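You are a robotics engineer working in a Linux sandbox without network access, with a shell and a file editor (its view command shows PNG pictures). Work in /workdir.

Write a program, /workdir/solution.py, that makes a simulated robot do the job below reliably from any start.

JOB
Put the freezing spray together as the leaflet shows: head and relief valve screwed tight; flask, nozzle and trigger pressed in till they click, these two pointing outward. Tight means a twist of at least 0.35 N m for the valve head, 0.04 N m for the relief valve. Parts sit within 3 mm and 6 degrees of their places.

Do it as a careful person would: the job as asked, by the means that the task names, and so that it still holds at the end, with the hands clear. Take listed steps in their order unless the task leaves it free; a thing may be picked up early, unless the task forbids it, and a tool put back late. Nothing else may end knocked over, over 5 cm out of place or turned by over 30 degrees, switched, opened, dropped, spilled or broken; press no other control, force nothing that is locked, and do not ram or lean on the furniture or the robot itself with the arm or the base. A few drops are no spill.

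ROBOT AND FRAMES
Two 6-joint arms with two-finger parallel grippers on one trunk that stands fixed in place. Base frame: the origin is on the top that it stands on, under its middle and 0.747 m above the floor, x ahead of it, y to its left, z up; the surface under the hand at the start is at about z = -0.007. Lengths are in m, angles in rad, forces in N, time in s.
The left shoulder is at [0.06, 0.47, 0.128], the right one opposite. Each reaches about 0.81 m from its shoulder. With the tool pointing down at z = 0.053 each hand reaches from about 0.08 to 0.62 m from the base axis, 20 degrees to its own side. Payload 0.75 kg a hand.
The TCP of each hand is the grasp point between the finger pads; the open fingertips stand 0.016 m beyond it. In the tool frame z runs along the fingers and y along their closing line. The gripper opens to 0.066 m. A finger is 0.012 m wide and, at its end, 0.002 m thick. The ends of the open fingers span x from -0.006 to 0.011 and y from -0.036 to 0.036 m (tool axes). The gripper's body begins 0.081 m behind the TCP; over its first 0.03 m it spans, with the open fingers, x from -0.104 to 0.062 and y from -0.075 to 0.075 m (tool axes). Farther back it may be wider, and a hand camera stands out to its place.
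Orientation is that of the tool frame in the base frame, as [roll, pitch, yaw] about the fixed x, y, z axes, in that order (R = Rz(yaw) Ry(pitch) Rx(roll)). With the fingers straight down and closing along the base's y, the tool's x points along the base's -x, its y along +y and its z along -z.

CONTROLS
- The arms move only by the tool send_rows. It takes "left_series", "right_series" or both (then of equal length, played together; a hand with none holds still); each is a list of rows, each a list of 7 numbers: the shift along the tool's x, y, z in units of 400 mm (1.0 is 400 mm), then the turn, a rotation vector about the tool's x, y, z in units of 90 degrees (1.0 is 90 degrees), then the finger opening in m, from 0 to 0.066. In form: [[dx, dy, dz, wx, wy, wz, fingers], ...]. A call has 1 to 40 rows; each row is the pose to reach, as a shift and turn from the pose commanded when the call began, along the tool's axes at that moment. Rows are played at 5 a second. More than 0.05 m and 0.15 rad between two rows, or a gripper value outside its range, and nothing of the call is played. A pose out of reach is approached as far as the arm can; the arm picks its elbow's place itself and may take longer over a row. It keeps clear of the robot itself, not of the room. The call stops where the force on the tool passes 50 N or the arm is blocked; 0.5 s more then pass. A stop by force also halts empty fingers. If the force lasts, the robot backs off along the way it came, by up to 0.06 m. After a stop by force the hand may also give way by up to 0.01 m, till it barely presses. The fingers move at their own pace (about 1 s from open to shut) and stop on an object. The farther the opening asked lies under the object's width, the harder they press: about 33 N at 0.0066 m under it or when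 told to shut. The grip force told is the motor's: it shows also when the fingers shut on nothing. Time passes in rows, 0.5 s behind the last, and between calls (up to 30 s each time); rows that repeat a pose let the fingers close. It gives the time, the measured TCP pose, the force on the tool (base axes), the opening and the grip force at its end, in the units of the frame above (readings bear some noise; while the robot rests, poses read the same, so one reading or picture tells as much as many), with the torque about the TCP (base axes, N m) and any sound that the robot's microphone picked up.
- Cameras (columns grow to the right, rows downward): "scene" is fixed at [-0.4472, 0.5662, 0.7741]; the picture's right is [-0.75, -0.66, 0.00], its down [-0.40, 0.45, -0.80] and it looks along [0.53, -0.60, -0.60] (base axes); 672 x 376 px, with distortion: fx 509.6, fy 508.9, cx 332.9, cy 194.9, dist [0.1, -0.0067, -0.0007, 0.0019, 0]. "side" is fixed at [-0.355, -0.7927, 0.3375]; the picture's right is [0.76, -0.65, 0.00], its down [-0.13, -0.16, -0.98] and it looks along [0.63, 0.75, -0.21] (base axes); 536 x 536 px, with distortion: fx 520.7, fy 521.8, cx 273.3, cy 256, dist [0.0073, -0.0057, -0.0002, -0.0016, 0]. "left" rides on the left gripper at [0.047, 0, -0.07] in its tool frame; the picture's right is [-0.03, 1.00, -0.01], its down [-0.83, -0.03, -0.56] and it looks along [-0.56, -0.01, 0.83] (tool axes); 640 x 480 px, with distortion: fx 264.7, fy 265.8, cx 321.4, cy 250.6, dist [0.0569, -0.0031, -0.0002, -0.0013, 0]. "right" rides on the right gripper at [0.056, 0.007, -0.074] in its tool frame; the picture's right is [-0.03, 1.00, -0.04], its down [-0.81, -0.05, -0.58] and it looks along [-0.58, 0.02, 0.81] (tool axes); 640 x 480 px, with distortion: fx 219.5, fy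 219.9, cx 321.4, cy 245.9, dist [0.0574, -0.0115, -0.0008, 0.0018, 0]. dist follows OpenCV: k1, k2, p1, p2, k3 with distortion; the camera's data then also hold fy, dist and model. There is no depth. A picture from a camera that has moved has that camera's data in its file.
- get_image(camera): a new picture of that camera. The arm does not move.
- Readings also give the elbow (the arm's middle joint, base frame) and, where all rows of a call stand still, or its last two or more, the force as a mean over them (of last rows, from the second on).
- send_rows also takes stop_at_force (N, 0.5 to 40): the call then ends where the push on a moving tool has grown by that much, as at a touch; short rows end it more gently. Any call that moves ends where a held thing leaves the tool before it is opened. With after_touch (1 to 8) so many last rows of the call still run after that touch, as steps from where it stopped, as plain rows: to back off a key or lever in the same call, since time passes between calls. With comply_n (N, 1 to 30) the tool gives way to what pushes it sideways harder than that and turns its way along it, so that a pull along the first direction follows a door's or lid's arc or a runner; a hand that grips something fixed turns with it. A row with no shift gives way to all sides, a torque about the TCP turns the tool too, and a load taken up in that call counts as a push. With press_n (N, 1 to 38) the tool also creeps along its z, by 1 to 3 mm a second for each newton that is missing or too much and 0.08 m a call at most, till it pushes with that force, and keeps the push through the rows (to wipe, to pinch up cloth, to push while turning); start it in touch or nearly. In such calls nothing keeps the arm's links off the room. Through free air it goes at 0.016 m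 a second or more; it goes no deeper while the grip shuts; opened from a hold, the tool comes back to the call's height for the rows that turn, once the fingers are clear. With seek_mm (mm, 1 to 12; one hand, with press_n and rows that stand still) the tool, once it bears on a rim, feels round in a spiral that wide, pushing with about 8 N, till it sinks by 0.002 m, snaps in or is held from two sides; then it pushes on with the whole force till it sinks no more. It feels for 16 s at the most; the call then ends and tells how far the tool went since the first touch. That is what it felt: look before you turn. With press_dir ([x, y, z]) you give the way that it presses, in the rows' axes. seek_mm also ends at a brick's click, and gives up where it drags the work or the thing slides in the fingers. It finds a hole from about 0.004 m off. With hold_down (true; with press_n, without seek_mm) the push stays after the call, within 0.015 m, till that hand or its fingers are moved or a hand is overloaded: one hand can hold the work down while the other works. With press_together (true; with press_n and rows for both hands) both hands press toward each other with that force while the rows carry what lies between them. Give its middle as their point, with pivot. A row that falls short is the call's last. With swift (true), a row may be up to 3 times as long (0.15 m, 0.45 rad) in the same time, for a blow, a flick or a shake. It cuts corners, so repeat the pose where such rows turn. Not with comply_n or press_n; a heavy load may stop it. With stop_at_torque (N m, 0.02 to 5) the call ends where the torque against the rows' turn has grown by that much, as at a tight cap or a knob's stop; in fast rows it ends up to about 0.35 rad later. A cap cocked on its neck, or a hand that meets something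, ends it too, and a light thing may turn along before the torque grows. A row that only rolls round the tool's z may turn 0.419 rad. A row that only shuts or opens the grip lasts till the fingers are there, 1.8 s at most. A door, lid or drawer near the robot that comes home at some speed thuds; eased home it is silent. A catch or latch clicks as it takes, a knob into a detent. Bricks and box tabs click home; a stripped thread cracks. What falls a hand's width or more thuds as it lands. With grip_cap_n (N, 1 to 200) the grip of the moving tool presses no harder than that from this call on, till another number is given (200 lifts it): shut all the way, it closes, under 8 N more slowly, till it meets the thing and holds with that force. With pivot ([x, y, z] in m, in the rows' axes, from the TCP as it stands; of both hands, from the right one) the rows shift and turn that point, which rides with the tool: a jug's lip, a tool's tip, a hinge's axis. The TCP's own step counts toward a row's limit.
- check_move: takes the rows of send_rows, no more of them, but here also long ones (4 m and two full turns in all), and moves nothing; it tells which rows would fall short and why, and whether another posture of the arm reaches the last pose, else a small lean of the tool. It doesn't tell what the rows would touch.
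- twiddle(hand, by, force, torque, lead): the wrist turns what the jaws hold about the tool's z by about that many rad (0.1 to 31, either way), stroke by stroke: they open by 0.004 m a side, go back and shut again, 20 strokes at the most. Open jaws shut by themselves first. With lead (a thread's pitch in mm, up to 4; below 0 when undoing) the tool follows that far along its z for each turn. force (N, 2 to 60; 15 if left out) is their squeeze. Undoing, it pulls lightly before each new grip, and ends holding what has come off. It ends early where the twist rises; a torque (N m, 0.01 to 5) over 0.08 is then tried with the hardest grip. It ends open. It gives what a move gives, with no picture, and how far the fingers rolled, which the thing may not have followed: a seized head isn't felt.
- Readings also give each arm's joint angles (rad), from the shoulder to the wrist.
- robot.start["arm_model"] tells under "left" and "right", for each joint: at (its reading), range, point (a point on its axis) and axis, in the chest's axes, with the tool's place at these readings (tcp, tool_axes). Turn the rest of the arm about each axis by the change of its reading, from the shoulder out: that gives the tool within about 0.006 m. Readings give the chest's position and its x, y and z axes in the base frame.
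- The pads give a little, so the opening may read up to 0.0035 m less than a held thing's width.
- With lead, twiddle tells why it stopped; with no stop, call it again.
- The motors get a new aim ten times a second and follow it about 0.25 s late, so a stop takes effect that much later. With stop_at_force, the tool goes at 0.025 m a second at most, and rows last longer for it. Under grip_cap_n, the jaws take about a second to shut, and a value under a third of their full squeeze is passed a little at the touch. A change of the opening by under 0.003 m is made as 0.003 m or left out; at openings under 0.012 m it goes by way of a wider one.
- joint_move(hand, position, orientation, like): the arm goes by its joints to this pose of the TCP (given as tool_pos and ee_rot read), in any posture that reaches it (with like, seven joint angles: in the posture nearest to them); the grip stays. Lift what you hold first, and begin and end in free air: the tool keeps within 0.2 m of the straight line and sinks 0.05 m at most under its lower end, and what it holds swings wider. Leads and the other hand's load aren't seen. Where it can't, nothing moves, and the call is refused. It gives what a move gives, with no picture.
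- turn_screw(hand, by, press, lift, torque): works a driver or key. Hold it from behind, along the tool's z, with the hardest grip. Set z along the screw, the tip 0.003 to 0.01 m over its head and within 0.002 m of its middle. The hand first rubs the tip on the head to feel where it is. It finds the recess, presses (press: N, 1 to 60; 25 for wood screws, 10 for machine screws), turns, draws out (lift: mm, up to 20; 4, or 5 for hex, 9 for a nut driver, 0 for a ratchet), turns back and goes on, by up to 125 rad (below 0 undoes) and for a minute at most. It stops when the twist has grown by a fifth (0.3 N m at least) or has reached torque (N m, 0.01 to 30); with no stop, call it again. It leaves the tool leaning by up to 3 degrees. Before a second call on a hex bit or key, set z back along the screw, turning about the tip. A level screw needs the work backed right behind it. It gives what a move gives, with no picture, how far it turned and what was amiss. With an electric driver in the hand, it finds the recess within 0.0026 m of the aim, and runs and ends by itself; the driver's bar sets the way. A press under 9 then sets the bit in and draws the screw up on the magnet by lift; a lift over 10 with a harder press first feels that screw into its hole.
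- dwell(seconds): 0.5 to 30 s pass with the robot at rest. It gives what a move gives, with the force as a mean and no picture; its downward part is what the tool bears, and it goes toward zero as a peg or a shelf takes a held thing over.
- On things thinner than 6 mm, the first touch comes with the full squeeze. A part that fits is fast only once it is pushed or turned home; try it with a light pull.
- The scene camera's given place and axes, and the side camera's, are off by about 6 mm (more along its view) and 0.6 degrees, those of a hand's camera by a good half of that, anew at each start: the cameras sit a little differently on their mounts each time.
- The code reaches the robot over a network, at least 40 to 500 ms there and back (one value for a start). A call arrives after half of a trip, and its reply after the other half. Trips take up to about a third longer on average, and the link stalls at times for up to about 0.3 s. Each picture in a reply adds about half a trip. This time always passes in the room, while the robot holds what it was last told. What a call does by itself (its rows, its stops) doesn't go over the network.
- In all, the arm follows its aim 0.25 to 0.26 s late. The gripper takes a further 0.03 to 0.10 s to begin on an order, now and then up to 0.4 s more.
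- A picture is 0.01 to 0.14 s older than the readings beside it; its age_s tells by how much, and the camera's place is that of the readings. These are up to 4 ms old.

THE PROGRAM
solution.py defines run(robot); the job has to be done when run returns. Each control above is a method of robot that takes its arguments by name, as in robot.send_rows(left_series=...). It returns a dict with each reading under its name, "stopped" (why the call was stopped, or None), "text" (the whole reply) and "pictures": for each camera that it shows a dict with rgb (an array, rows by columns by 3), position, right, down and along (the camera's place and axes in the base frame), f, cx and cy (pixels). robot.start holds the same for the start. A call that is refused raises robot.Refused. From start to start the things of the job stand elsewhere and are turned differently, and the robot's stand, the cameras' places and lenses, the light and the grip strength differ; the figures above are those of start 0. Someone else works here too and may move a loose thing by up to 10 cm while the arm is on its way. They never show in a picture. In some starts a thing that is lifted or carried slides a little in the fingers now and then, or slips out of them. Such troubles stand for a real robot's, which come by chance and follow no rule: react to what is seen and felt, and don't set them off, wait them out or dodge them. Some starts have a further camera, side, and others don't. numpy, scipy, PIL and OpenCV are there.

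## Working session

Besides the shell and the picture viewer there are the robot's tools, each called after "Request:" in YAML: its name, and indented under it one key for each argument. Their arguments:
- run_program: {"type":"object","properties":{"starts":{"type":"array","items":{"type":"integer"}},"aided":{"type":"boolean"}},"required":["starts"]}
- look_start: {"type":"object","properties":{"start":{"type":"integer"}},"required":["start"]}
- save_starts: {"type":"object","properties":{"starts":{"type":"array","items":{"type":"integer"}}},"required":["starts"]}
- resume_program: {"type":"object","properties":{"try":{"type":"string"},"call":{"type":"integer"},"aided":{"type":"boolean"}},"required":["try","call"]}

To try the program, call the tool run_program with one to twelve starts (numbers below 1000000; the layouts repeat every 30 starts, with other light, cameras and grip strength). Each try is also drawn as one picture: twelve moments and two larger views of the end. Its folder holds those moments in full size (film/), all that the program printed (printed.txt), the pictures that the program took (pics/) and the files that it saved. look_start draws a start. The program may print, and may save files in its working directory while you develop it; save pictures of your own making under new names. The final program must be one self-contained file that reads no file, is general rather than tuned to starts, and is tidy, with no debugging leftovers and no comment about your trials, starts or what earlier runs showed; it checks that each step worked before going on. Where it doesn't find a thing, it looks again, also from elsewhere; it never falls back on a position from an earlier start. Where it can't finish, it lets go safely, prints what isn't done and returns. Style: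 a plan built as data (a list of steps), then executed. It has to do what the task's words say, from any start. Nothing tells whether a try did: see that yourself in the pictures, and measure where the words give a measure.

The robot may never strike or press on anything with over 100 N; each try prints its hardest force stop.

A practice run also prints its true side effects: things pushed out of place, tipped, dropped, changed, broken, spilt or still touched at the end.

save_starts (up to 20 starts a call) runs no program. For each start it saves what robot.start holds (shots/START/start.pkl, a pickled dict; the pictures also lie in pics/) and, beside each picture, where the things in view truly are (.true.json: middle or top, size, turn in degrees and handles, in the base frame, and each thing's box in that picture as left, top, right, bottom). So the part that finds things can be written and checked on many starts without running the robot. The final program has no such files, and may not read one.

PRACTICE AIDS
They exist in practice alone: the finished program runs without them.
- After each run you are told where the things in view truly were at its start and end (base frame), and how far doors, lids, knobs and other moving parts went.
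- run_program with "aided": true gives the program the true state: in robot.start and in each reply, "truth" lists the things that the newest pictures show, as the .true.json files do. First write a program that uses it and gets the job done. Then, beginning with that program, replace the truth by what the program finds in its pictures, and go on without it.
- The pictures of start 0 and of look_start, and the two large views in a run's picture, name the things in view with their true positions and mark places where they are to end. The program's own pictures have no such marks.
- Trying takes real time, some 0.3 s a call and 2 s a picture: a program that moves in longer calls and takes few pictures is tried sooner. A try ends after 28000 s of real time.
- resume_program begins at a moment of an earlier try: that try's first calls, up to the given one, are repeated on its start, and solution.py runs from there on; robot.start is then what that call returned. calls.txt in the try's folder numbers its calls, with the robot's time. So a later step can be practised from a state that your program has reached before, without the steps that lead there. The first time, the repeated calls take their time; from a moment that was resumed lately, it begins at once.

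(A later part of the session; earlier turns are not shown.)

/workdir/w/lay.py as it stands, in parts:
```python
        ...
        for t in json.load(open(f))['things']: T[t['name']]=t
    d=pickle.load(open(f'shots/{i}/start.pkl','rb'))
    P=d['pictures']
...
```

View /workdir/w/a.png

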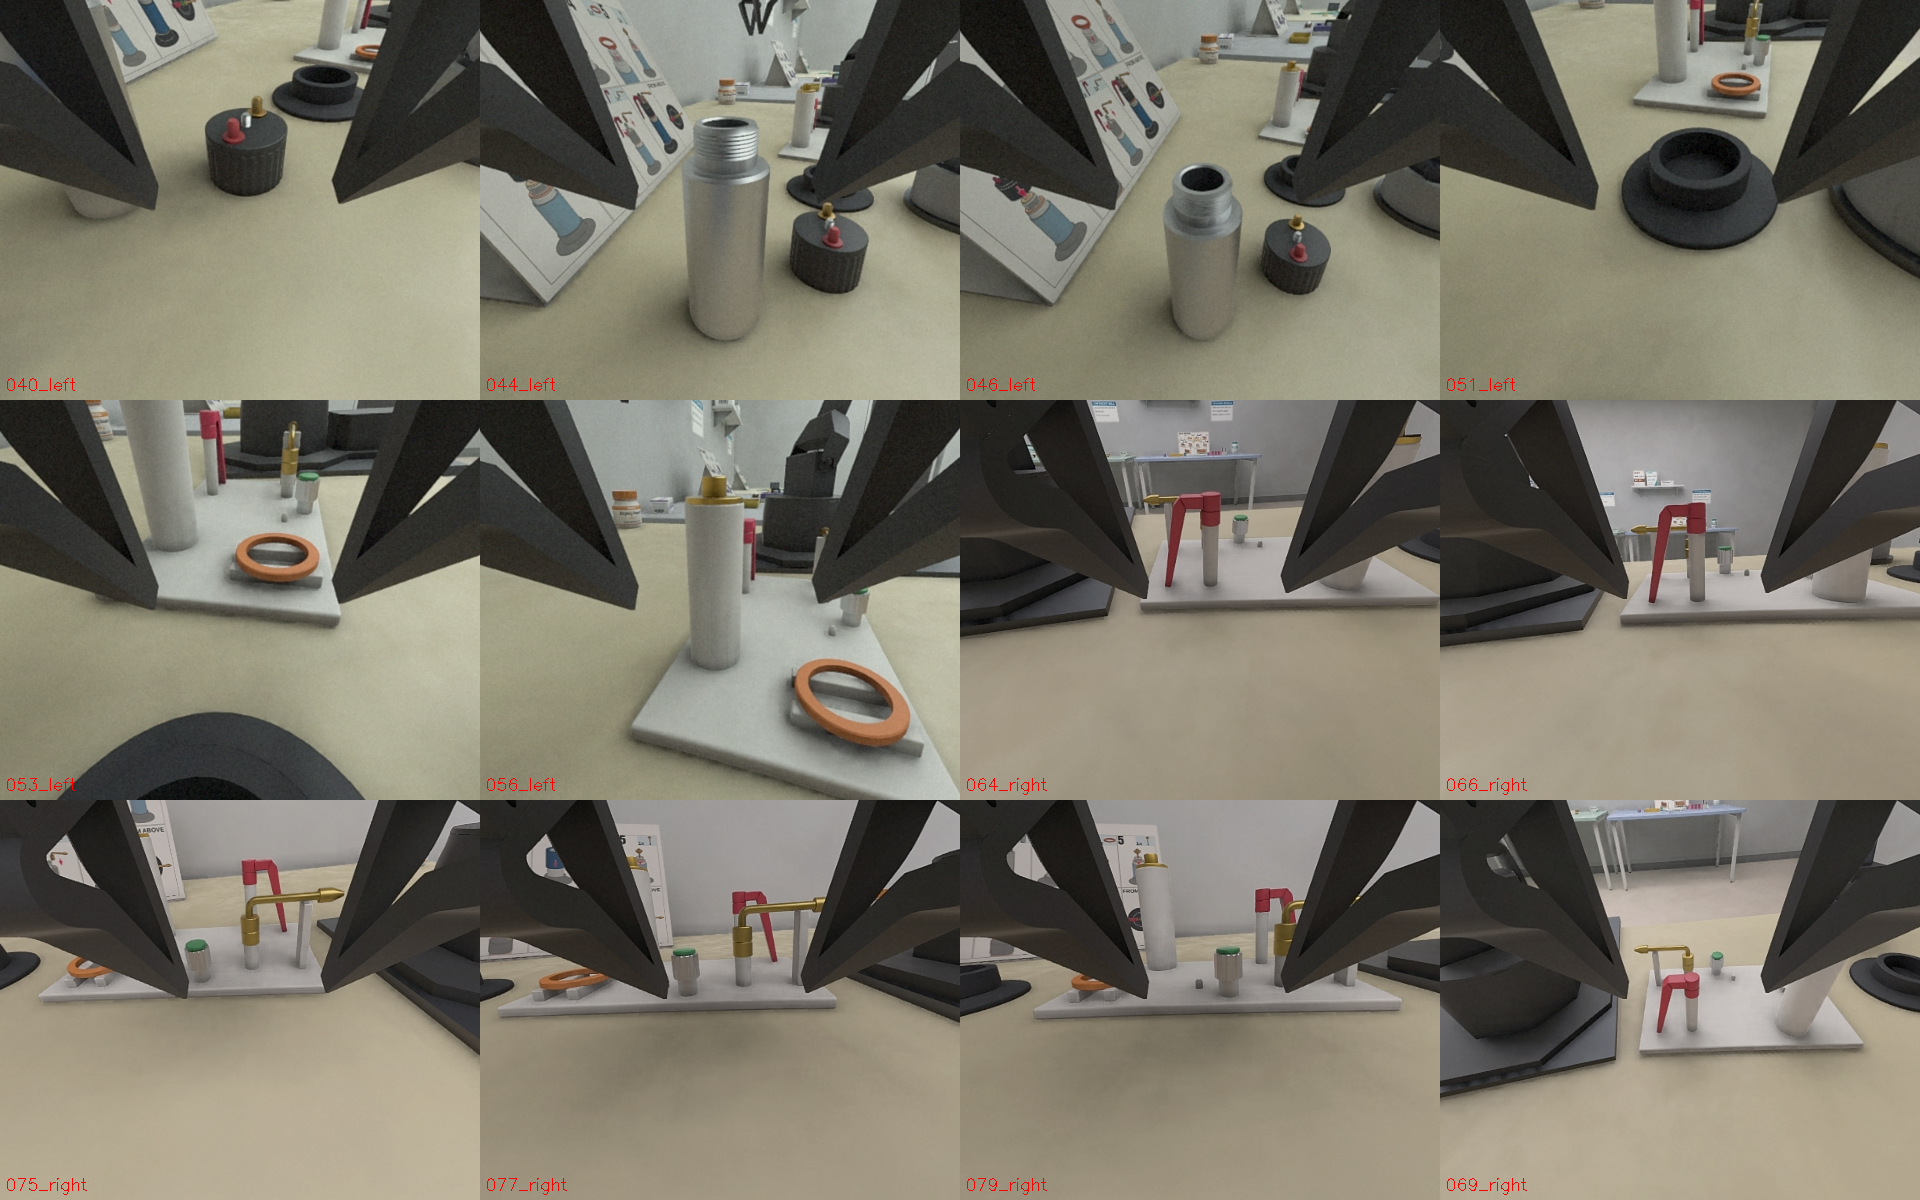

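View /workdir/w/b.png

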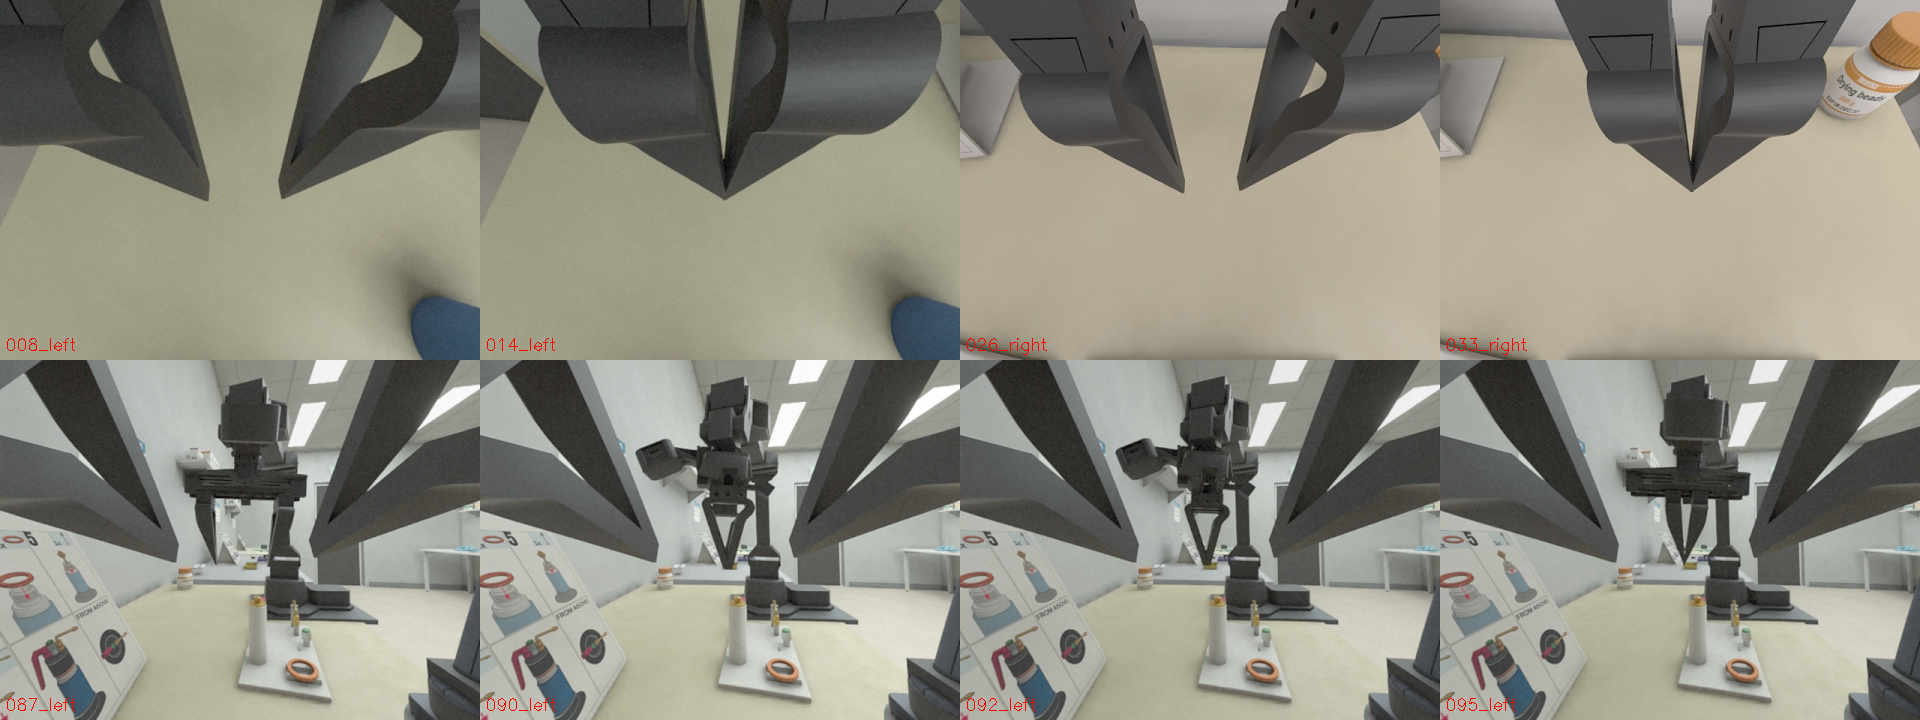

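```bash
cd /workdir/runs/005_start0/pics; python3 - <<'E'
import cv2,numpy as np
S=[('040_left',247,145,110),('044_left',247,155,110),('051_left',260,185,170),('053_left',278,158,110),('056_left',235,95,80),('066_right',240,152,110),('075_right',290,120,120),('079_right',268,172,70)]
T=[]
for f,u,v,w in S:
    im=cv2.imread(f+'.png')[::-1,::-1][60:460,80:560].copy(); im=(255*(im/255.)**.7).astype(np.uint8); s=440/w
    T.append(cv2.warpAffine(im,np.array([[s,0,220-s*u],[0,s,220-s*v]]),(440,440),flags=cv2.INTER_CUBIC))
cv2.imwrite('/workdir/w/a.png',np.vstack([np.hstack(T[i:i+4]) for i in range(0,8,4)]))
E
```

```text
(no output)
```

View /workdir/w/a.png

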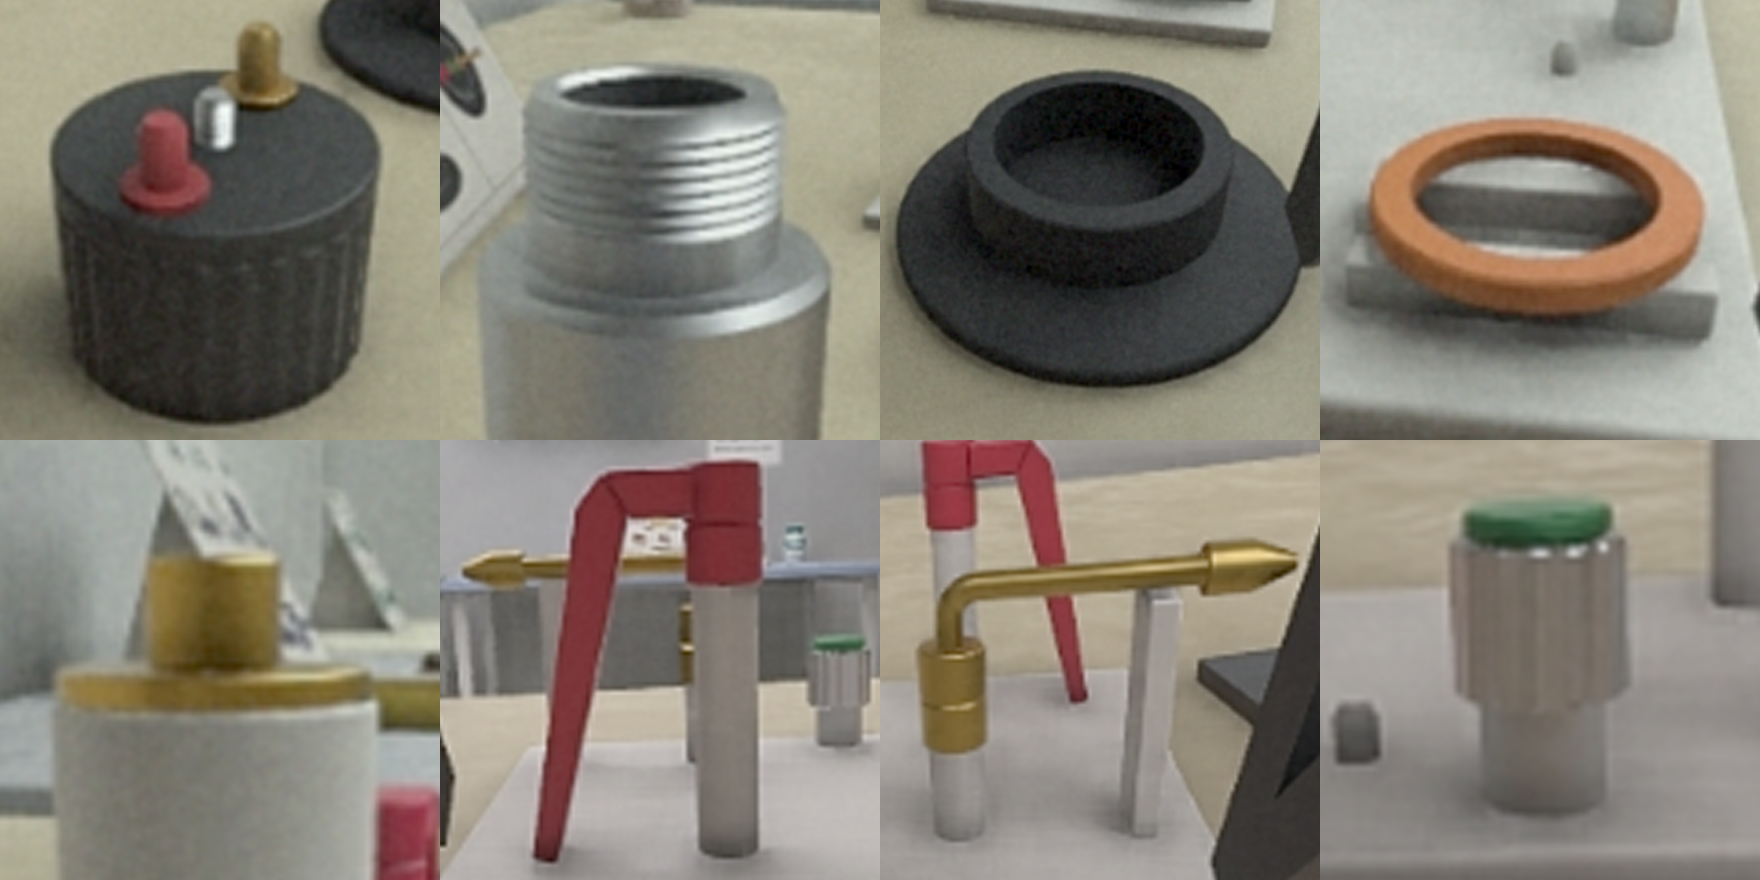

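```bash
mkdir -p /workdir/lib; cd /workdir; cat > lib/a_geometry.py <<'E'
import cv2
import numpy as np
from scipy.spatial import ConvexHull
from scipy.spatial.transform import Rotation

MM = 0.001
DEG = np.pi / 180
X, Y, Z = np.eye(3)


# ---------------------------------------------------------------- geometry

def rot(vector):
    return cv2.Rodrigues(np.asarray(vector, float))[0]


def rotvec(matrix):
    return Rotation.from_matrix(matrix).as_rotvec()


def frame(position=(0, 0, 0), rotation=None):
    pose = np.eye(4)
    pose[:3, 3] = position
    if rotation is not None:
        pose[:3, :3] = rotation
    return pose


def inverse(pose):
    return frame(-pose[:3, :3].T @ pose[:3, 3], pose[:3, :3].T)


def apply(pose, points):
    return np.asarray(points, float) @ pose[:3, :3].T + pose[:3, 3]


def nudged(pose, twist):
    """The pose shifted, and turned about its own origin, in the axes it is given in."""
    return frame(pose[:3, 3] + twist[:3], rot(twist[3:]) @ pose[:3, :3])


def shifted(pose, shift):
    return frame(pose[:3, 3] + shift, pose[:3, :3])


def twist_between(start, goal):
    return np.r_[goal[:3, 3] - start[:3, 3], rotvec(goal[:3, :3] @ start[:3, :3].T)]


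def norm(vectors):
    return np.sqrt(np.sum(np.square(vectors), axis=-1))


def unit(vectors):
    return vectors / np.maximum(norm(vectors), 1e-12)[..., None]


def dot(a, b):
    return np.sum(a * b, axis=-1)


def wrap(angle):
    return (angle + np.pi) % (2 * np.pi) - np.pi


def bearing(vector):
    return np.arctan2(vector[1], vector[0])


def turn_onto(a, b):
    """The smallest rotation vector that takes direction a to direction b."""
    axis = np.cross(a, b)
    return unit(axis) * np.arctan2(norm(axis), a @ b)
E
cat > lib/b_solids.py <<'E'


# ---------------------------------------------------------------- solids (mm)

class Lathe:
    """A solid of revolution. The profile (r, z) runs with the material on its left."""

    def __init__(self, colour, profile, at=(0, 0, 0), axis=Z, creases=(), hollow=False):
        self.colour = colour
        self.pose = frame(at, rot(turn_onto(Z, axis)))
        self.back = inverse(self.pose)
        corners = np.array(profile, float)
        self.a = corners if hollow else corners[:-1]
        self.b = np.roll(corners, -1, 0) if hollow else corners[1:]
        self.normal = unit(self.b - self.a)[:, ::-1] * [1, -1]
        rims, flanks = [], []
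        for i, (a, b) in enumerate(zip(self.a, self.b)):
            if hollow or i > 0:
                count = 8 * int(np.clip(a[0] / 2.1 + 1, 2, 9))
                before, after = self.normal[i - 1], self.normal[i]
                convex = before[0] * after[1] > before[1] * after[0]
                rims += [(i, 2 * np.pi * j / count, 2 * np.pi * a[0] / count, convex, i in creases)
                         for j in range(count)]
            if self.normal[i, 0] > 0.05:
                count = int(np.clip(norm(b - a) / 1.7, 1, 24))
                flanks += [(i, (j + 0.5) / count, side, count)
                           for j in range(count) for side in (-1, 1)]
        i, angle, length, self.convex, self.crease = map(np.array, zip(*rims))
        self.rim = self.spun(self.a[i], angle)
        self.rim_step = np.c_[-np.sin(angle), np.cos(angle), 0 * angle] * length[:, None]
        self.rim_faces = self.spun(self.normal[i - 1], angle), self.spun(self.normal[i], angle)
        self.flanks = list(map(np.array, zip(*flanks)))
        self.points = apply(self.pose, self.rim)

    @staticmethod
    def spun(rz, angle):
        return np.c_[rz[:, 0] * np.cos(angle), rz[:, 0] * np.sin(angle), rz[:, 1]]

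    def edges(self, eye):
        """Edge samples seen from eye: point, step along the edge, outward direction, kind."""
        eye = apply(self.back, eye)
        out, kind = edge_kinds(eye - self.rim, *self.rim_faces, self.convex, self.crease)
        i, share, side, count = self.flanks
        a, b, n = self.a[i], self.b[i], self.normal[i]
        cosine = (a[:, 0] + n[:, 1] / n[:, 0] * (a[:, 1] - eye[2])) / max(norm(eye[:2]), 1e-6)
        angle = bearing(eye) + side * np.arccos(np.clip(cosine, -1, 1))
        points = np.vstack([self.rim, self.spun(a + (b - a) * share[:, None], angle)])
        steps = np.vstack([self.rim_step, self.spun((b - a) / count[:, None], angle)])
        out = np.vstack([out, self.spun(n, angle)])
        turn = self.pose[:3, :3].T
        return (apply(self.pose, points), steps @ turn, out @ turn,
                np.r_[kind, np.where(abs(cosine) < 1, OUTLINE, HIDDEN)])

    def blocks(self, points, ends):
        """Which of the segments from the points to the ends pass through the surface."""
        p = apply(self.back, points)
        d = apply(self.back, ends) - p
        dr, dz = (self.b - self.a).T
        flat = abs(dz) < 1e-6
        slope = dr / np.where(flat, 1, dz)
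        pp, pd, dd = (dot(u[:, :2], v[:, :2])[:, None] for u, v in ((p, p), (p, d), (d, d)))
        height, rise = p[:, 2:] - self.a[:, 1], d[:, 2:] + 1e-9
        r0, r1 = self.a[:, 0] + slope * height, slope * rise
        qa, qb, qc = dd - r1 * r1 + 1e-9, pd - r0 * r1, pp - r0 * r0
        disc = qb * qb - qa * qc
        t = -height / rise
        r2 = pp + 2 * t * pd + t * t * dd
        hit = flat & (t > 0) & (t < 1) & ((r2 - self.a[:, 0] ** 2) * (r2 - self.b[:, 0] ** 2) < 0)
        for sign in (-1, 1):
            t = (sign * np.sqrt(abs(disc)) - qb) / qa
            z = height + t * rise
            hit |= ~flat & (disc > 0) & (t > 0) & (t < 1) & (z * (z - dz) < 0)
        return hit.any(1)


class Block:
    """The convex hull of some points."""

    def __init__(self, colour, corners):
        self.colour = colour
        corners = np.array(corners, float)
        hull = ConvexHull(corners)
        self.planes = hull.equations
        sides = {}
        for face, neighbours in enumerate(hull.neighbors):
            for other in neighbours:
                if self.planes[face, :3] @ self.planes[other, :3] < 0.995:
                    shared = sorted(set(hull.simplices[face]) & set(hull.simplices[other]))
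                    sides[tuple(shared)] = self.planes[face, :3], self.planes[other, :3]
        samples = []
        for (i, j), faces in sorted(sides.items()):
            way = corners[j] - corners[i]
            count = int(np.clip(norm(way) / 1.7, 2, 30))
            samples += [(corners[i] + way * (k + 0.5) / count, way / count, *faces)
                        for k in range(count)]
        self.points, self.steps, *self.faces = map(np.array, zip(*samples))

    def edges(self, eye):
        return self.points, self.steps, *edge_kinds(eye - self.points, *self.faces, True, False)

    def blocks(self, points, ends):
        gap = points @ self.planes[:, :3].T + self.planes[:, 3]
        rate = (ends - points) @ self.planes[:, :3].T + 1e-9
        t = -gap / rate
        return (np.where(rate < 0, t, 0).max(1, initial=0)
                < np.where(rate > 0, t, 1).min(1, initial=1))


HIDDEN, CREASE, OUTLINE = range(3)


def edge_kinds(sight, face_a, face_b, convex, crease):
    front_a, front_b = dot(sight, face_a) > 0, dot(sight, face_b) > 0
    kind = np.where((front_a != front_b) & convex, OUTLINE,
                    np.where(front_a & front_b & crease, CREASE, HIDDEN))
    return unit(face_a + face_b), kind


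def box(colour, xs, ys, zs):
    return Block(colour, [(x, y, z) for x in xs for y in ys for z in zs])


def prism(colour, outline, width):
    return Block(colour, [(x, y, z) for x, z in outline for y in (-width / 2, width / 2)])


def rod(colour, radius, bottom, top, at=(0, 0, 0), axis=Z):
    return Lathe(colour, [(0, bottom), (radius, bottom), (radius, top), (0, top)], at, axis)


class Shape:
    """A rigid thing made of solids."""

    def __init__(self, *solids):
        self.solids = solids
        self.points = np.vstack([solid.points for solid in solids])
        self.middle = (self.points.min(0) + self.points.max(0)) / 2
        self.radius = norm(self.points - self.middle).max() + 3

    def edges(self, eye):
        """The solids' edge samples, and for each sample the number of its solid."""
        found = [solid.edges(eye) for solid in self.solids]
        owner = np.concatenate([np.full(len(f[0]), i) for i, f in enumerate(found)])
        return *(np.concatenate(column) for column in zip(*found)), owner

    def blocks(self, points, ends):
        ends = np.broadcast_to(ends, points.shape)
        way = ends - points
        t = np.clip(dot(self.middle - points, way) / dot(way, way), 0, 1)
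        near = norm(points + t[:, None] * way - self.middle) < self.radius
        hit = np.zeros(len(points), bool)
        for solid in self.solids:
            todo = np.flatnonzero(near & ~hit)
            if len(todo):
                hit[todo] = solid.blocks(points[todo], ends[todo])
        return hit
E
cat > w/shapes.py <<'E'
P0=dict(fo_r=50,fo_e=4,fo_c=8,fo_R=31,fo_h=26,fo_i=24.8,fo_f=8,
 fl_r=24,fl_b=22.5,fl_bz=2,fl_s=102,fl_sr=21,fl_sz=105,fl_n=17,fl_nz=125,fl_t=15,fl_h=127,fl_m=12,
 sl_r=27.8,sl_i=24.7,sl_h=75, ri_r=23,ri_i=17.5,ri_h=4,
 tu_r=15,tu_z=92,tu_Z=95,tu_k=6,tu_h=105,
 he_r=26,he_b=25.5,he_h=36,he_p=17.5,he_q=17.5,he_d=6.5,he_dz=38,he_pr=3.5,he_pz=49,he_s=3,he_sz=45,
 va_b=6.5,va_z=11,va_r=9,va_Z=27.5,va_c=7.3,va_h=30.6,
 no_r=7,no_h=22,no_p=2.8,no_z=32,no_x=48,no_X=54,no_R=5,no_e=64,no_t=1.5,
 tr_r=7,tr_h=22,tr_w=12,tr_a=12,tr_b=21,tr_x=21,tr_i=18,tr_k=28,tr_kz=14,tr_o=38,tr_n=34,tr_z=-50,
 st_x=110,st_y=65,st_h=8,st_r=15,st_H=104,st_nx=55,st_ny=-35,st_nr=5.5,st_nh=30,st_tx=55,st_ty=40,st_th=58,st_rx=95,st_rw=2.5,st_ry=8,st_rh=58,st_bx=-75,st_bd=9,st_bw=3,st_by=-32,st_bl=25,st_bh=16)
def make(p):
    from types import SimpleNamespace as N
    p=N(**p)
    def peg(c,x): return Lathe(c,[(0,p.he_h),(p.he_d,p.he_h),(p.he_d,p.he_dz),(p.he_pr,p.he_dz),(p.he_pr,p.he_pz-1.5),(p.he_pr-1.5,p.he_pz),(0,p.he_pz)],(x,0,0))
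    return dict(
 fo=lambda:Shape(Lathe('black',[(0,0),(p.fo_r,0),(p.fo_r,p.fo_e),(p.fo_R,p.fo_c),(p.fo_R,p.fo_h),(p.fo_i,p.fo_h),(p.fo_i,p.fo_f),(0,p.fo_f)],creases=(4,5))),
 fl=lambda:Shape(Lathe('steel',[(0,0),(p.fl_b,0),(p.fl_r,p.fl_bz),(p.fl_r,p.fl_s),(p.fl_sr,p.fl_sz),(p.fl_n,p.fl_sz),(p.fl_n,p.fl_nz),(p.fl_t,p.fl_h),(p.fl_m,p.fl_h),(p.fl_m,20),(0,20)],creases=(8,))),
 sl=lambda:Shape(Lathe('blue',[(p.sl_i,0),(p.sl_r,0),(p.sl_r,p.sl_h),(p.sl_i,p.sl_h)],creases=(2,3),hollow=True)),
 ri=lambda:Shape(Lathe('orange',[(p.ri_i,0),(p.ri_r,0),(p.ri_r,p.ri_h),(p.ri_i,p.ri_h)],hollow=True)),
 tu=lambda:Shape(Lathe('brass',[(0,0),(3,0),(3,p.tu_z),(p.tu_r,p.tu_z),(p.tu_r,p.tu_Z),(p.tu_k,p.tu_Z),(p.tu_k,p.tu_h),(0,p.tu_h)],creases=(6,))),
 he=lambda:Shape(Lathe('black',[(0,0),(p.he_b,0),(p.he_r,p.he_h),(0,p.he_h)],creases=(2,)),peg('brass',p.he_p),peg('red',-p.he_q),Lathe('steel',[(0,p.he_h),(p.he_s,p.he_h),(p.he_s,p.he_sz-1),(p.he_s-1,p.he_sz),(0,p.he_sz)])),
 va=lambda:Shape(Lathe('steel',[(0,0),(p.va_b,0),(p.va_b,p.va_z),(p.va_r,p.va_z),(p.va_r,p.va_Z),(0,p.va_Z)]),rod('green',p.va_c,p.va_Z,p.va_h)),
 no=lambda:Shape(rod('brass',p.no_r,0,p.no_h),rod('brass',p.no_p,p.no_h-1,p.no_z-2),Lathe('brass',[(0,2),(p.no_p,2),(p.no_p,p.no_x),(p.no_R,p.no_x),(p.no_R,p.no_X),(p.no_t,p.no_e),(0,p.no_e)],(0,0,p.no_z),X)),
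 tr=lambda:Shape(rod('red',p.tr_r,0,p.tr_h),prism('red',[(2,p.tr_a),(p.tr_i+3,p.tr_a),(p.tr_x,p.tr_b),(2,p.tr_b)],p.tr_w),prism('red',[(p.tr_i,p.tr_a),(p.tr_x,p.tr_b),(p.tr_k,p.tr_kz),(p.tr_o,p.tr_z),(p.tr_n,p.tr_z)],p.tr_w)),
 st=lambda:Shape(box('white',(-p.st_x,p.st_x),(-p.st_y,p.st_y),(0,p.st_h)),rod('white',p.st_r,7,p.st_H,(-50,40,0)),rod('white',p.st_nr,7,p.st_nh,(p.st_nx,p.st_ny,0)),rod('white',p.st_nr,7,p.st_th,(p.st_tx,p.st_ty,0)),
   box('white',(p.st_rx-p.st_rw,p.st_rx+p.st_rw),(p.st_ny-p.st_ry,p.st_ny+p.st_ry),(7,p.st_rh)),*[box('white',(p.st_bx+s*p.st_bd-p.st_bw,p.st_bx+s*p.st_bd+p.st_bw),(p.st_by-p.st_bl,p.st_by+p.st_bl),(7,p.st_bh)) for s in(-1,1)]))
E
cat > w/fing.py <<'E'
import sys; sys.path.insert(0,'w')
from base import *
# back-project the finger pictures onto the finger's inner plane (tool x-z)
L=pickle.load(open('runs/005_start0/log.pkl','rb'))
T=[];n=0
for r in L[1:]:
    if 'time' in r: last=r; continue
    (h,c),=r['pictures'].items(); n+=1
    if n<=14: print(h,last[h+'_opening'],last[h+'_gripper_force'],end='; ')
    if n not in(3,10): continue
    p=np.array(last[h+'_tool_pos']); R=Ro.from_euler('xyz',last[h+'_ee_rot']).as_matrix()
    for s in(-1,1):
        xx,zz=np.meshgrid(np.arange(-40,50,.2),np.arange(-80,25,.2))
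        P=np.c_[xx.ravel(),0*xx.ravel()+s*last[h+'_opening']*500,zz.ravel()]/1000@R.T+p
        q=(P-c['position'])@np.array([c['right'],c['down'],c['along']]).T
        a=q[:,:2]/np.maximum(q[:,2:],1e-3); r2=np.minimum((a**2).sum(1,keepdims=True),4); a=a*(1+c['dist'][0]*r2+c['dist'][1]*r2*r2)*[c['f'],c['fy']]+[c['cx'],c['cy']]
        im=cv2.remap(c['rgb'][...,::-1],a.reshape(*xx.shape,2).astype(np.float32),None,cv2.INTER_CUBIC); im=(255*(im/255.)**.5).astype(np.uint8)
        im[::50]=(0,160,0); im[:,::50]=(0,160,0); im[400]=(0,0,255); im[:,200]=(0,0,255); T.append(im)
cv2.imwrite('w/a.png',np.hstack(T))
E
python3 w/fing.py
```

```text
left 0.066 0.0; left 0.05 0.0; left 0.0352 0.0; left 0.02 0.0; left 0.01 0.0; left 0.0 25.4; left 0.066 0.1; right 0.066 0.1; right 0.05 0.0; right 0.0352 0.1; right 0.02 0.1; right 0.01 0.0; right 0.0 25.7; right 0.066 0.0; 
```

View /workdir/w/a.png

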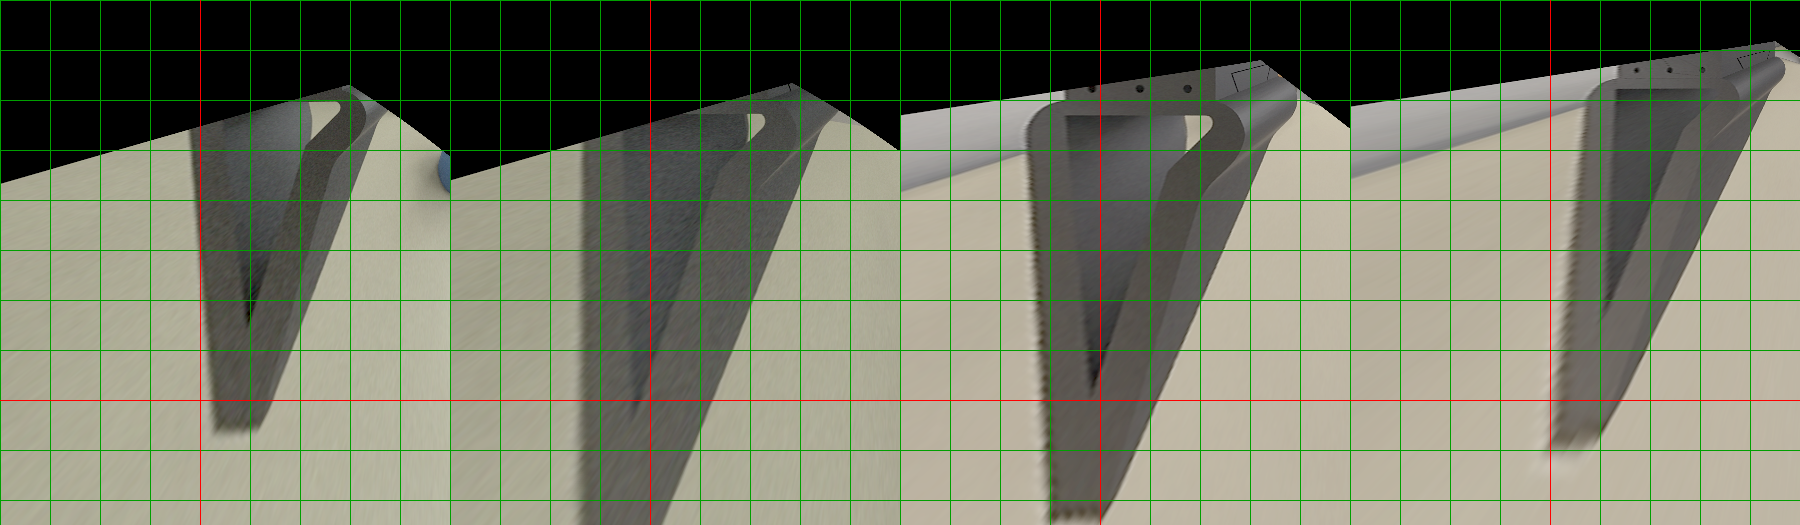

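```bash
cd /workdir; cat > lib/d_pictures.py <<'E'


# ---------------------------------------------------------------- pictures

class Picture:
    """One camera picture with its lens and the pose that the robot states for it."""

    def __init__(self, data):
        self.rgb = cv2.GaussianBlur(np.asarray(data["rgb"], np.float32), (0, 0), 0.7)
        self.size = np.array(self.rgb.shape[1::-1])
        axes = np.array([data["right"], data["down"], data["along"]]).T
        self.stated = frame(data["position"], Rotation.from_matrix(axes).as_matrix())
        self.focal = np.array([data["f"], data.get("fy", data["f"])])
        self.centre = np.array([data["cx"], data["cy"]]) + PIXEL_SHIFT
        self.dist = data.get("dist", np.zeros(5))

    def project(self, points):
        """Pixels of points given in the camera's frame."""
        k1, k2, p1, p2, k3 = self.dist
        x, y = np.moveaxis(points[..., :2] / np.maximum(points[..., 2:], 1e-4), -1, 0)
        r2 = np.minimum(x * x + y * y, 3.5)
        radial = 1 + r2 * (k1 + r2 * (k2 + r2 * k3))
        xy, xx, yy = (np.clip(v, -3.5, 3.5) for v in (x * y, x * x, y * y))
        bent = np.stack([x * radial + 2 * p1 * xy + p2 * (r2 + 2 * xx),
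                         y * radial + 2 * p2 * xy + p1 * (r2 + 2 * yy)], -1)
        return bent * self.focal + self.centre

    def contains(self, pixels, margin=4):
        return np.all((pixels > margin) & (pixels < self.size - 1 - margin), axis=-1)

    def colours(self, pixels):
        flat = pixels.reshape(len(pixels), -1, 2).astype(np.float32)
        found = cv2.remap(self.rgb, flat, None, cv2.INTER_LINEAR, borderMode=cv2.BORDER_REPLICATE)
        return found.reshape(*pixels.shape[:-1], 3)

    def edge_offsets(self, pixels, normals, reach):
        """How far along each normal the nearest clear edge lies, and its strength."""
        along = np.arange(-reach - 1, reach + 1.01, 0.5)
        across = normals[:, ::-1] * [1, -1]
        grid = (pixels[:, None, None] + normals[:, None, None] * along[:, None, None]
                + across[:, None, None] * np.array([-1.2, 0, 1.2])[:, None])
        profile = self.colours(grid).mean(2)
        change = profile[:, 2:] - profile[:, :-2]
        slope = norm(change - 0.4 * change.mean(-1, keepdims=True))
        left, mid, right = slope[:, :-2], slope[:, 1:-1], slope[:, 2:]
        merit = mid * (mid >= left) * (mid > right) * np.exp(-(along[2:-2] / reach) ** 2)
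        best = merit.argmax(1)
        left, mid, right, merit = (v[np.arange(len(best)), best] for v in (left, mid, right, merit))
        fine = 0.25 * (right - left) / np.maximum(2 * mid - left - right, 1e-6)
        return along[2:-2][best] + np.clip(fine, -0.25, 0.25), mid * (merit > 0)


class Body:
    """A shape at a pose and a size."""

    def __init__(self, shape, pose, scale=1.0):
        self.shape, self.pose, self.factor = shape, pose, scale * MM

    def local(self, points):
        return (points - self.pose[:3, 3]) @ self.pose[:3, :3] / self.factor

    def world(self, points):
        return apply(self.pose, np.asarray(points) * self.factor)

    def blocks(self, points, ends):
        return self.shape.blocks(self.local(points), self.local(ends))


class Outline:
    """The edge samples of a body that a camera at some pose would see."""

    def __init__(self, picture, camera, body, screens=()):
        eye, view = camera[:3, 3], inverse(camera)
        points, steps, out, kind, owner = body.shape.edges(body.local(eye))
        index = np.flatnonzero(kind != HIDDEN)
        lifted = body.world(points + 0.25 * out)
        index = index[~body.blocks(lifted[index], eye)]
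        self.whole = len(index)
        seen = apply(view, lifted[index])
        index = index[picture.contains(picture.project(seen)) & (seen[:, 2] > 0.01)]
        for screen in screens:
            index = index[~screen.blocks(body.world(points[index] + out[index]), eye)]
            index = index[~screen.blocks(lifted[index], eye)]
        self.index, self.kind, self.owner = index, kind[index], owner[index]
        self.points = body.world(points[index])
        self.pixels = picture.project(apply(view, self.points))
        ahead, outside = (picture.project(apply(view, body.world(points[index] + 0.1 * v[index])))
                          - self.pixels for v in (steps, out))
        self.lengths = 10 * norm(ahead)
        self.normals = unit(ahead)[:, ::-1] * [1, -1]
        self.normals *= np.where(dot(self.normals, outside) < 0, -1, 1)[:, None]
        moved = picture.project(apply(view, self.points[:, None] + 1e-5 * np.eye(3)))
        self.pull = dot(moved - self.pixels[:, None], self.normals[:, None]) / 1e-5

    def slopes(self, pose):
        """Pixels along the normals for each unit of a twist of the samples about this pose."""
        return np.c_[self.pull, np.cross(self.points - pose[:3, 3], self.pull)]
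E
cat > w/ld.py <<'E'
import glob,pickle,sys,os,time
PIXEL_SHIFT=float(os.environ.get('PS',0))
for _f in sorted(glob.glob('/workdir/lib/*.py')): exec(compile(open(_f).read(),_f,'exec'))
np.set_printoptions(precision=2,suppress=True,linewidth=200)
def tool(r,h): return frame(r[h+'_tool_pos'],Rotation.from_euler('xyz',r[h+'_ee_rot']).as_matrix())
def canvas(pic,s=2): return cv2.resize((255*(pic.rgb[...,::-1]/255)**.7).astype(np.uint8),None,fx=s,fy=s,interpolation=cv2.INTER_CUBIC)
def dots(im,px,col=(0,255,255),s=2):
    for u in px: cv2.circle(im,tuple(int(v) for v in np.round(((u+.5)*s-.5)*8)),5,col,-1,cv2.LINE_AA,3)
E
cat > w/ffit.py <<'E'
exec(open('/workdir/w/ld.py').read())
F0=dict(a=-5,b=5.5,z=16,y=0,t=1.5,ba=-8.5,by=1.5,fb=23,oy=13,ox=22)
def fshape(p,s):
    return Shape(Block('black',[(x,s*y,z) for x,y,z in[(p['a'],p['y'],p['z']),(p['b'],p['y'],p['z']),(p['a'],p['t'],p['z']),(p['b'],p['t'],p['z']),(p['ba'],p['by'],-30),(p['ox'],p['by'],-30),(p['ba'],p['oy'],-30),(p['ox'],p['oy'],-30)]]))
F0.update(ba=-7.5,by=1,ox=19,oy=11); del F0['fb']
V=[]
for d in sorted(glob.glob('shots/*')):
    r=pickle.load(open(d+'/start.pkl','rb'))
    for h in('left','right'):
        p=Picture(r['pictures'][h]); V.append((d+h,p,inverse(tool(r,h))@p.stated,r[h+'_opening']))
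n=0
for r in pickle.load(open('runs/005_start0/log.pkl','rb'))[1:]:
    if 'time' in r: last=r; continue
    (h,c),=r['pictures'].items(); n+=1
    if n<=14 and last[h+'_opening']>.005: p=Picture(c); V+=[('shots/0'+h,p,inverse(tool(last,h))@p.stated,last[h+'_opening'])]*3
keys=sorted(set(v[0] for v in V)); off={k:np.zeros(6) for k in keys}; names=list(F0); p=dict(F0); N=len(names)
for it,reach in enumerate([20,14,8,5,3,3,2,2,2]):
    H=np.zeros((N+6*len(keys),)*2); g=np.zeros(len(H)); res=[]
    S={s:fshape(p,s) for s in(-1,1)}; D={s:[(fshape({**p,k:p[k]+1e-3},s).points-S[s].points)/1e-3 for k in names] for s in(-1,1)}
    for k,pic,C,op in V:
        cam=nudged(C,off[k]); i=N+6*keys.index(k); idx=np.r_[:N,i:i+6]
        for s in(-1,1):
            o=Outline(pic,cam,Body(S[s],frame((0,s*op/2,0)))); d,m=pic.edge_offsets(o.pixels,o.normals,reach)
            w=(m>4)/(1+(d/reach*3)**2)**2*np.minimum(1,o.lengths/3)/(reach/3)**2
            J=np.c_[np.array([dot(x[o.index],o.pull)*MM for x in D[s]]).T,-o.slopes(cam)]
            H[np.ix_(idx,idx)]+=J.T@(J*w[:,None]); g[idx]+=J.T@(w*d); res.append(d[m>4])
    pr=np.r_[[1/3.**2]*N,np.tile([1/.002**2]*3+[1/.004**2]*3,len(keys))]; x=np.r_[[p[k]-F0[k] for k in names],np.concatenate([off[k] for k in keys])]
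    dx=np.linalg.solve(H+np.diag(pr),g-pr*x)
    for j,k in enumerate(names): p[k]+=dx[j]
    for j,k in enumerate(keys): off[k]+=dx[N+6*j:N+6*j+6]
    if it%2==0: print(reach,np.median(abs(np.concatenate(res))),{k:round(float(v),2) for k,v in p.items()})
O=np.array(list(off.values()))*1000; print(O.mean(0),O.std(0),abs(O).max(0)); print(off['shots/0left']*1000,off['shots/0right']*1000)
print(np.sqrt(np.diag(np.linalg.inv(H+np.diag(pr))))[:N+18]*np.r_[[1]*N,[1000]*18])
pickle.dump(off,open('w/mount.pkl','wb'))
E
python3 w/ffit.py; PS=-0.5 python3 w/ffit.py | tail -4
```

```text
20 5.9464067332446575 {'a': -3.93, 'b': 6.2, 'z': 15.98, 'y': 0.11, 't': 3.41, 'ba': -10.31, 'by': 1.53, 'oy': 12.13, 'ox': 19.54}
8 0.8576377332210541 {'a': -2.48, 'b': 7.21, 'z': 13.97, 'y': 0.09, 't': 2.69, 'ba': -15.53, 'by': 3.44, 'oy': 14.73, 'ox': 18.53}
3 0.25061947107315063 {'a': -2.04, 'b': 7.73, 'z': 12.37, 'y': -0.03, 't': 1.98, 'ba': -16.93, 'by': 4.02, 'oy': 15.9, 'ox': 17.87}
2 0.14598140120506287 {'a': -1.96, 'b': 7.87, 'z': 11.9, 'y': -0.06, 't': 1.79, 'ba': -17.02, 'by': 4.08, 'oy': 16.31, 'ox': 17.62}
2 0.1195707619190216 {'a': -1.96, 'b': 7.89, 'z': 11.63, 'y': -0.06, 't': 1.73, 'ba': -16.96, 'by': 4.07, 'oy': 16.65, 'ox': 17.41}
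[ 0.03  0.01 -3.99 -0.47 -0.71  0.86] [1.69 1.61 2.25 2.46 2.96 4.14] [ 4.71  4.42  9.32  7.36 11.9  15.38]
[ 2.16  2.54 -5.95 -3.09 -2.09  1.54] [ 3.44 -0.65 -7.93  3.41 11.9   6.  ]
[0.23 0.23 0.1  0.02 0.05 0.23 0.03 0.08 0.23 0.23 0.07 0.09 0.6  0.84 0.5  0.23 0.11 0.1  0.84 1.05 0.76 0.25 0.27 0.17 2.28 1.92 1.73]
2 0.11411075294017792 {'a': -2.1, 'b': 7.77, 'z': 11.63, 'y': -0.06, 't': 1.74, 'ba': -17.04, 'by': 4.07, 'oy': 16.57, 'ox': 17.41}
[ 0.03 -0.09 -3.89  0.13 -0.69  0.73] [1.73 1.63 2.32 2.4  2.96 4.07] [ 4.77  4.32  9.31  6.44 12.4  15.41]
[ 2.2   2.46 -5.84 -2.11 -2.18  1.63] [ 3.47 -0.78 -7.79  4.46 12.4   6.06]
[0.23 0.23 0.1  0.02 0.05 0.23 0.03 0.08 0.23 0.23 0.07 0.09 0.6  0.84 0.5  0.23 0.11 0.1  0.84 1.05 0.76 0.25 0.27 0.17 2.28 1.92 1.74]
```

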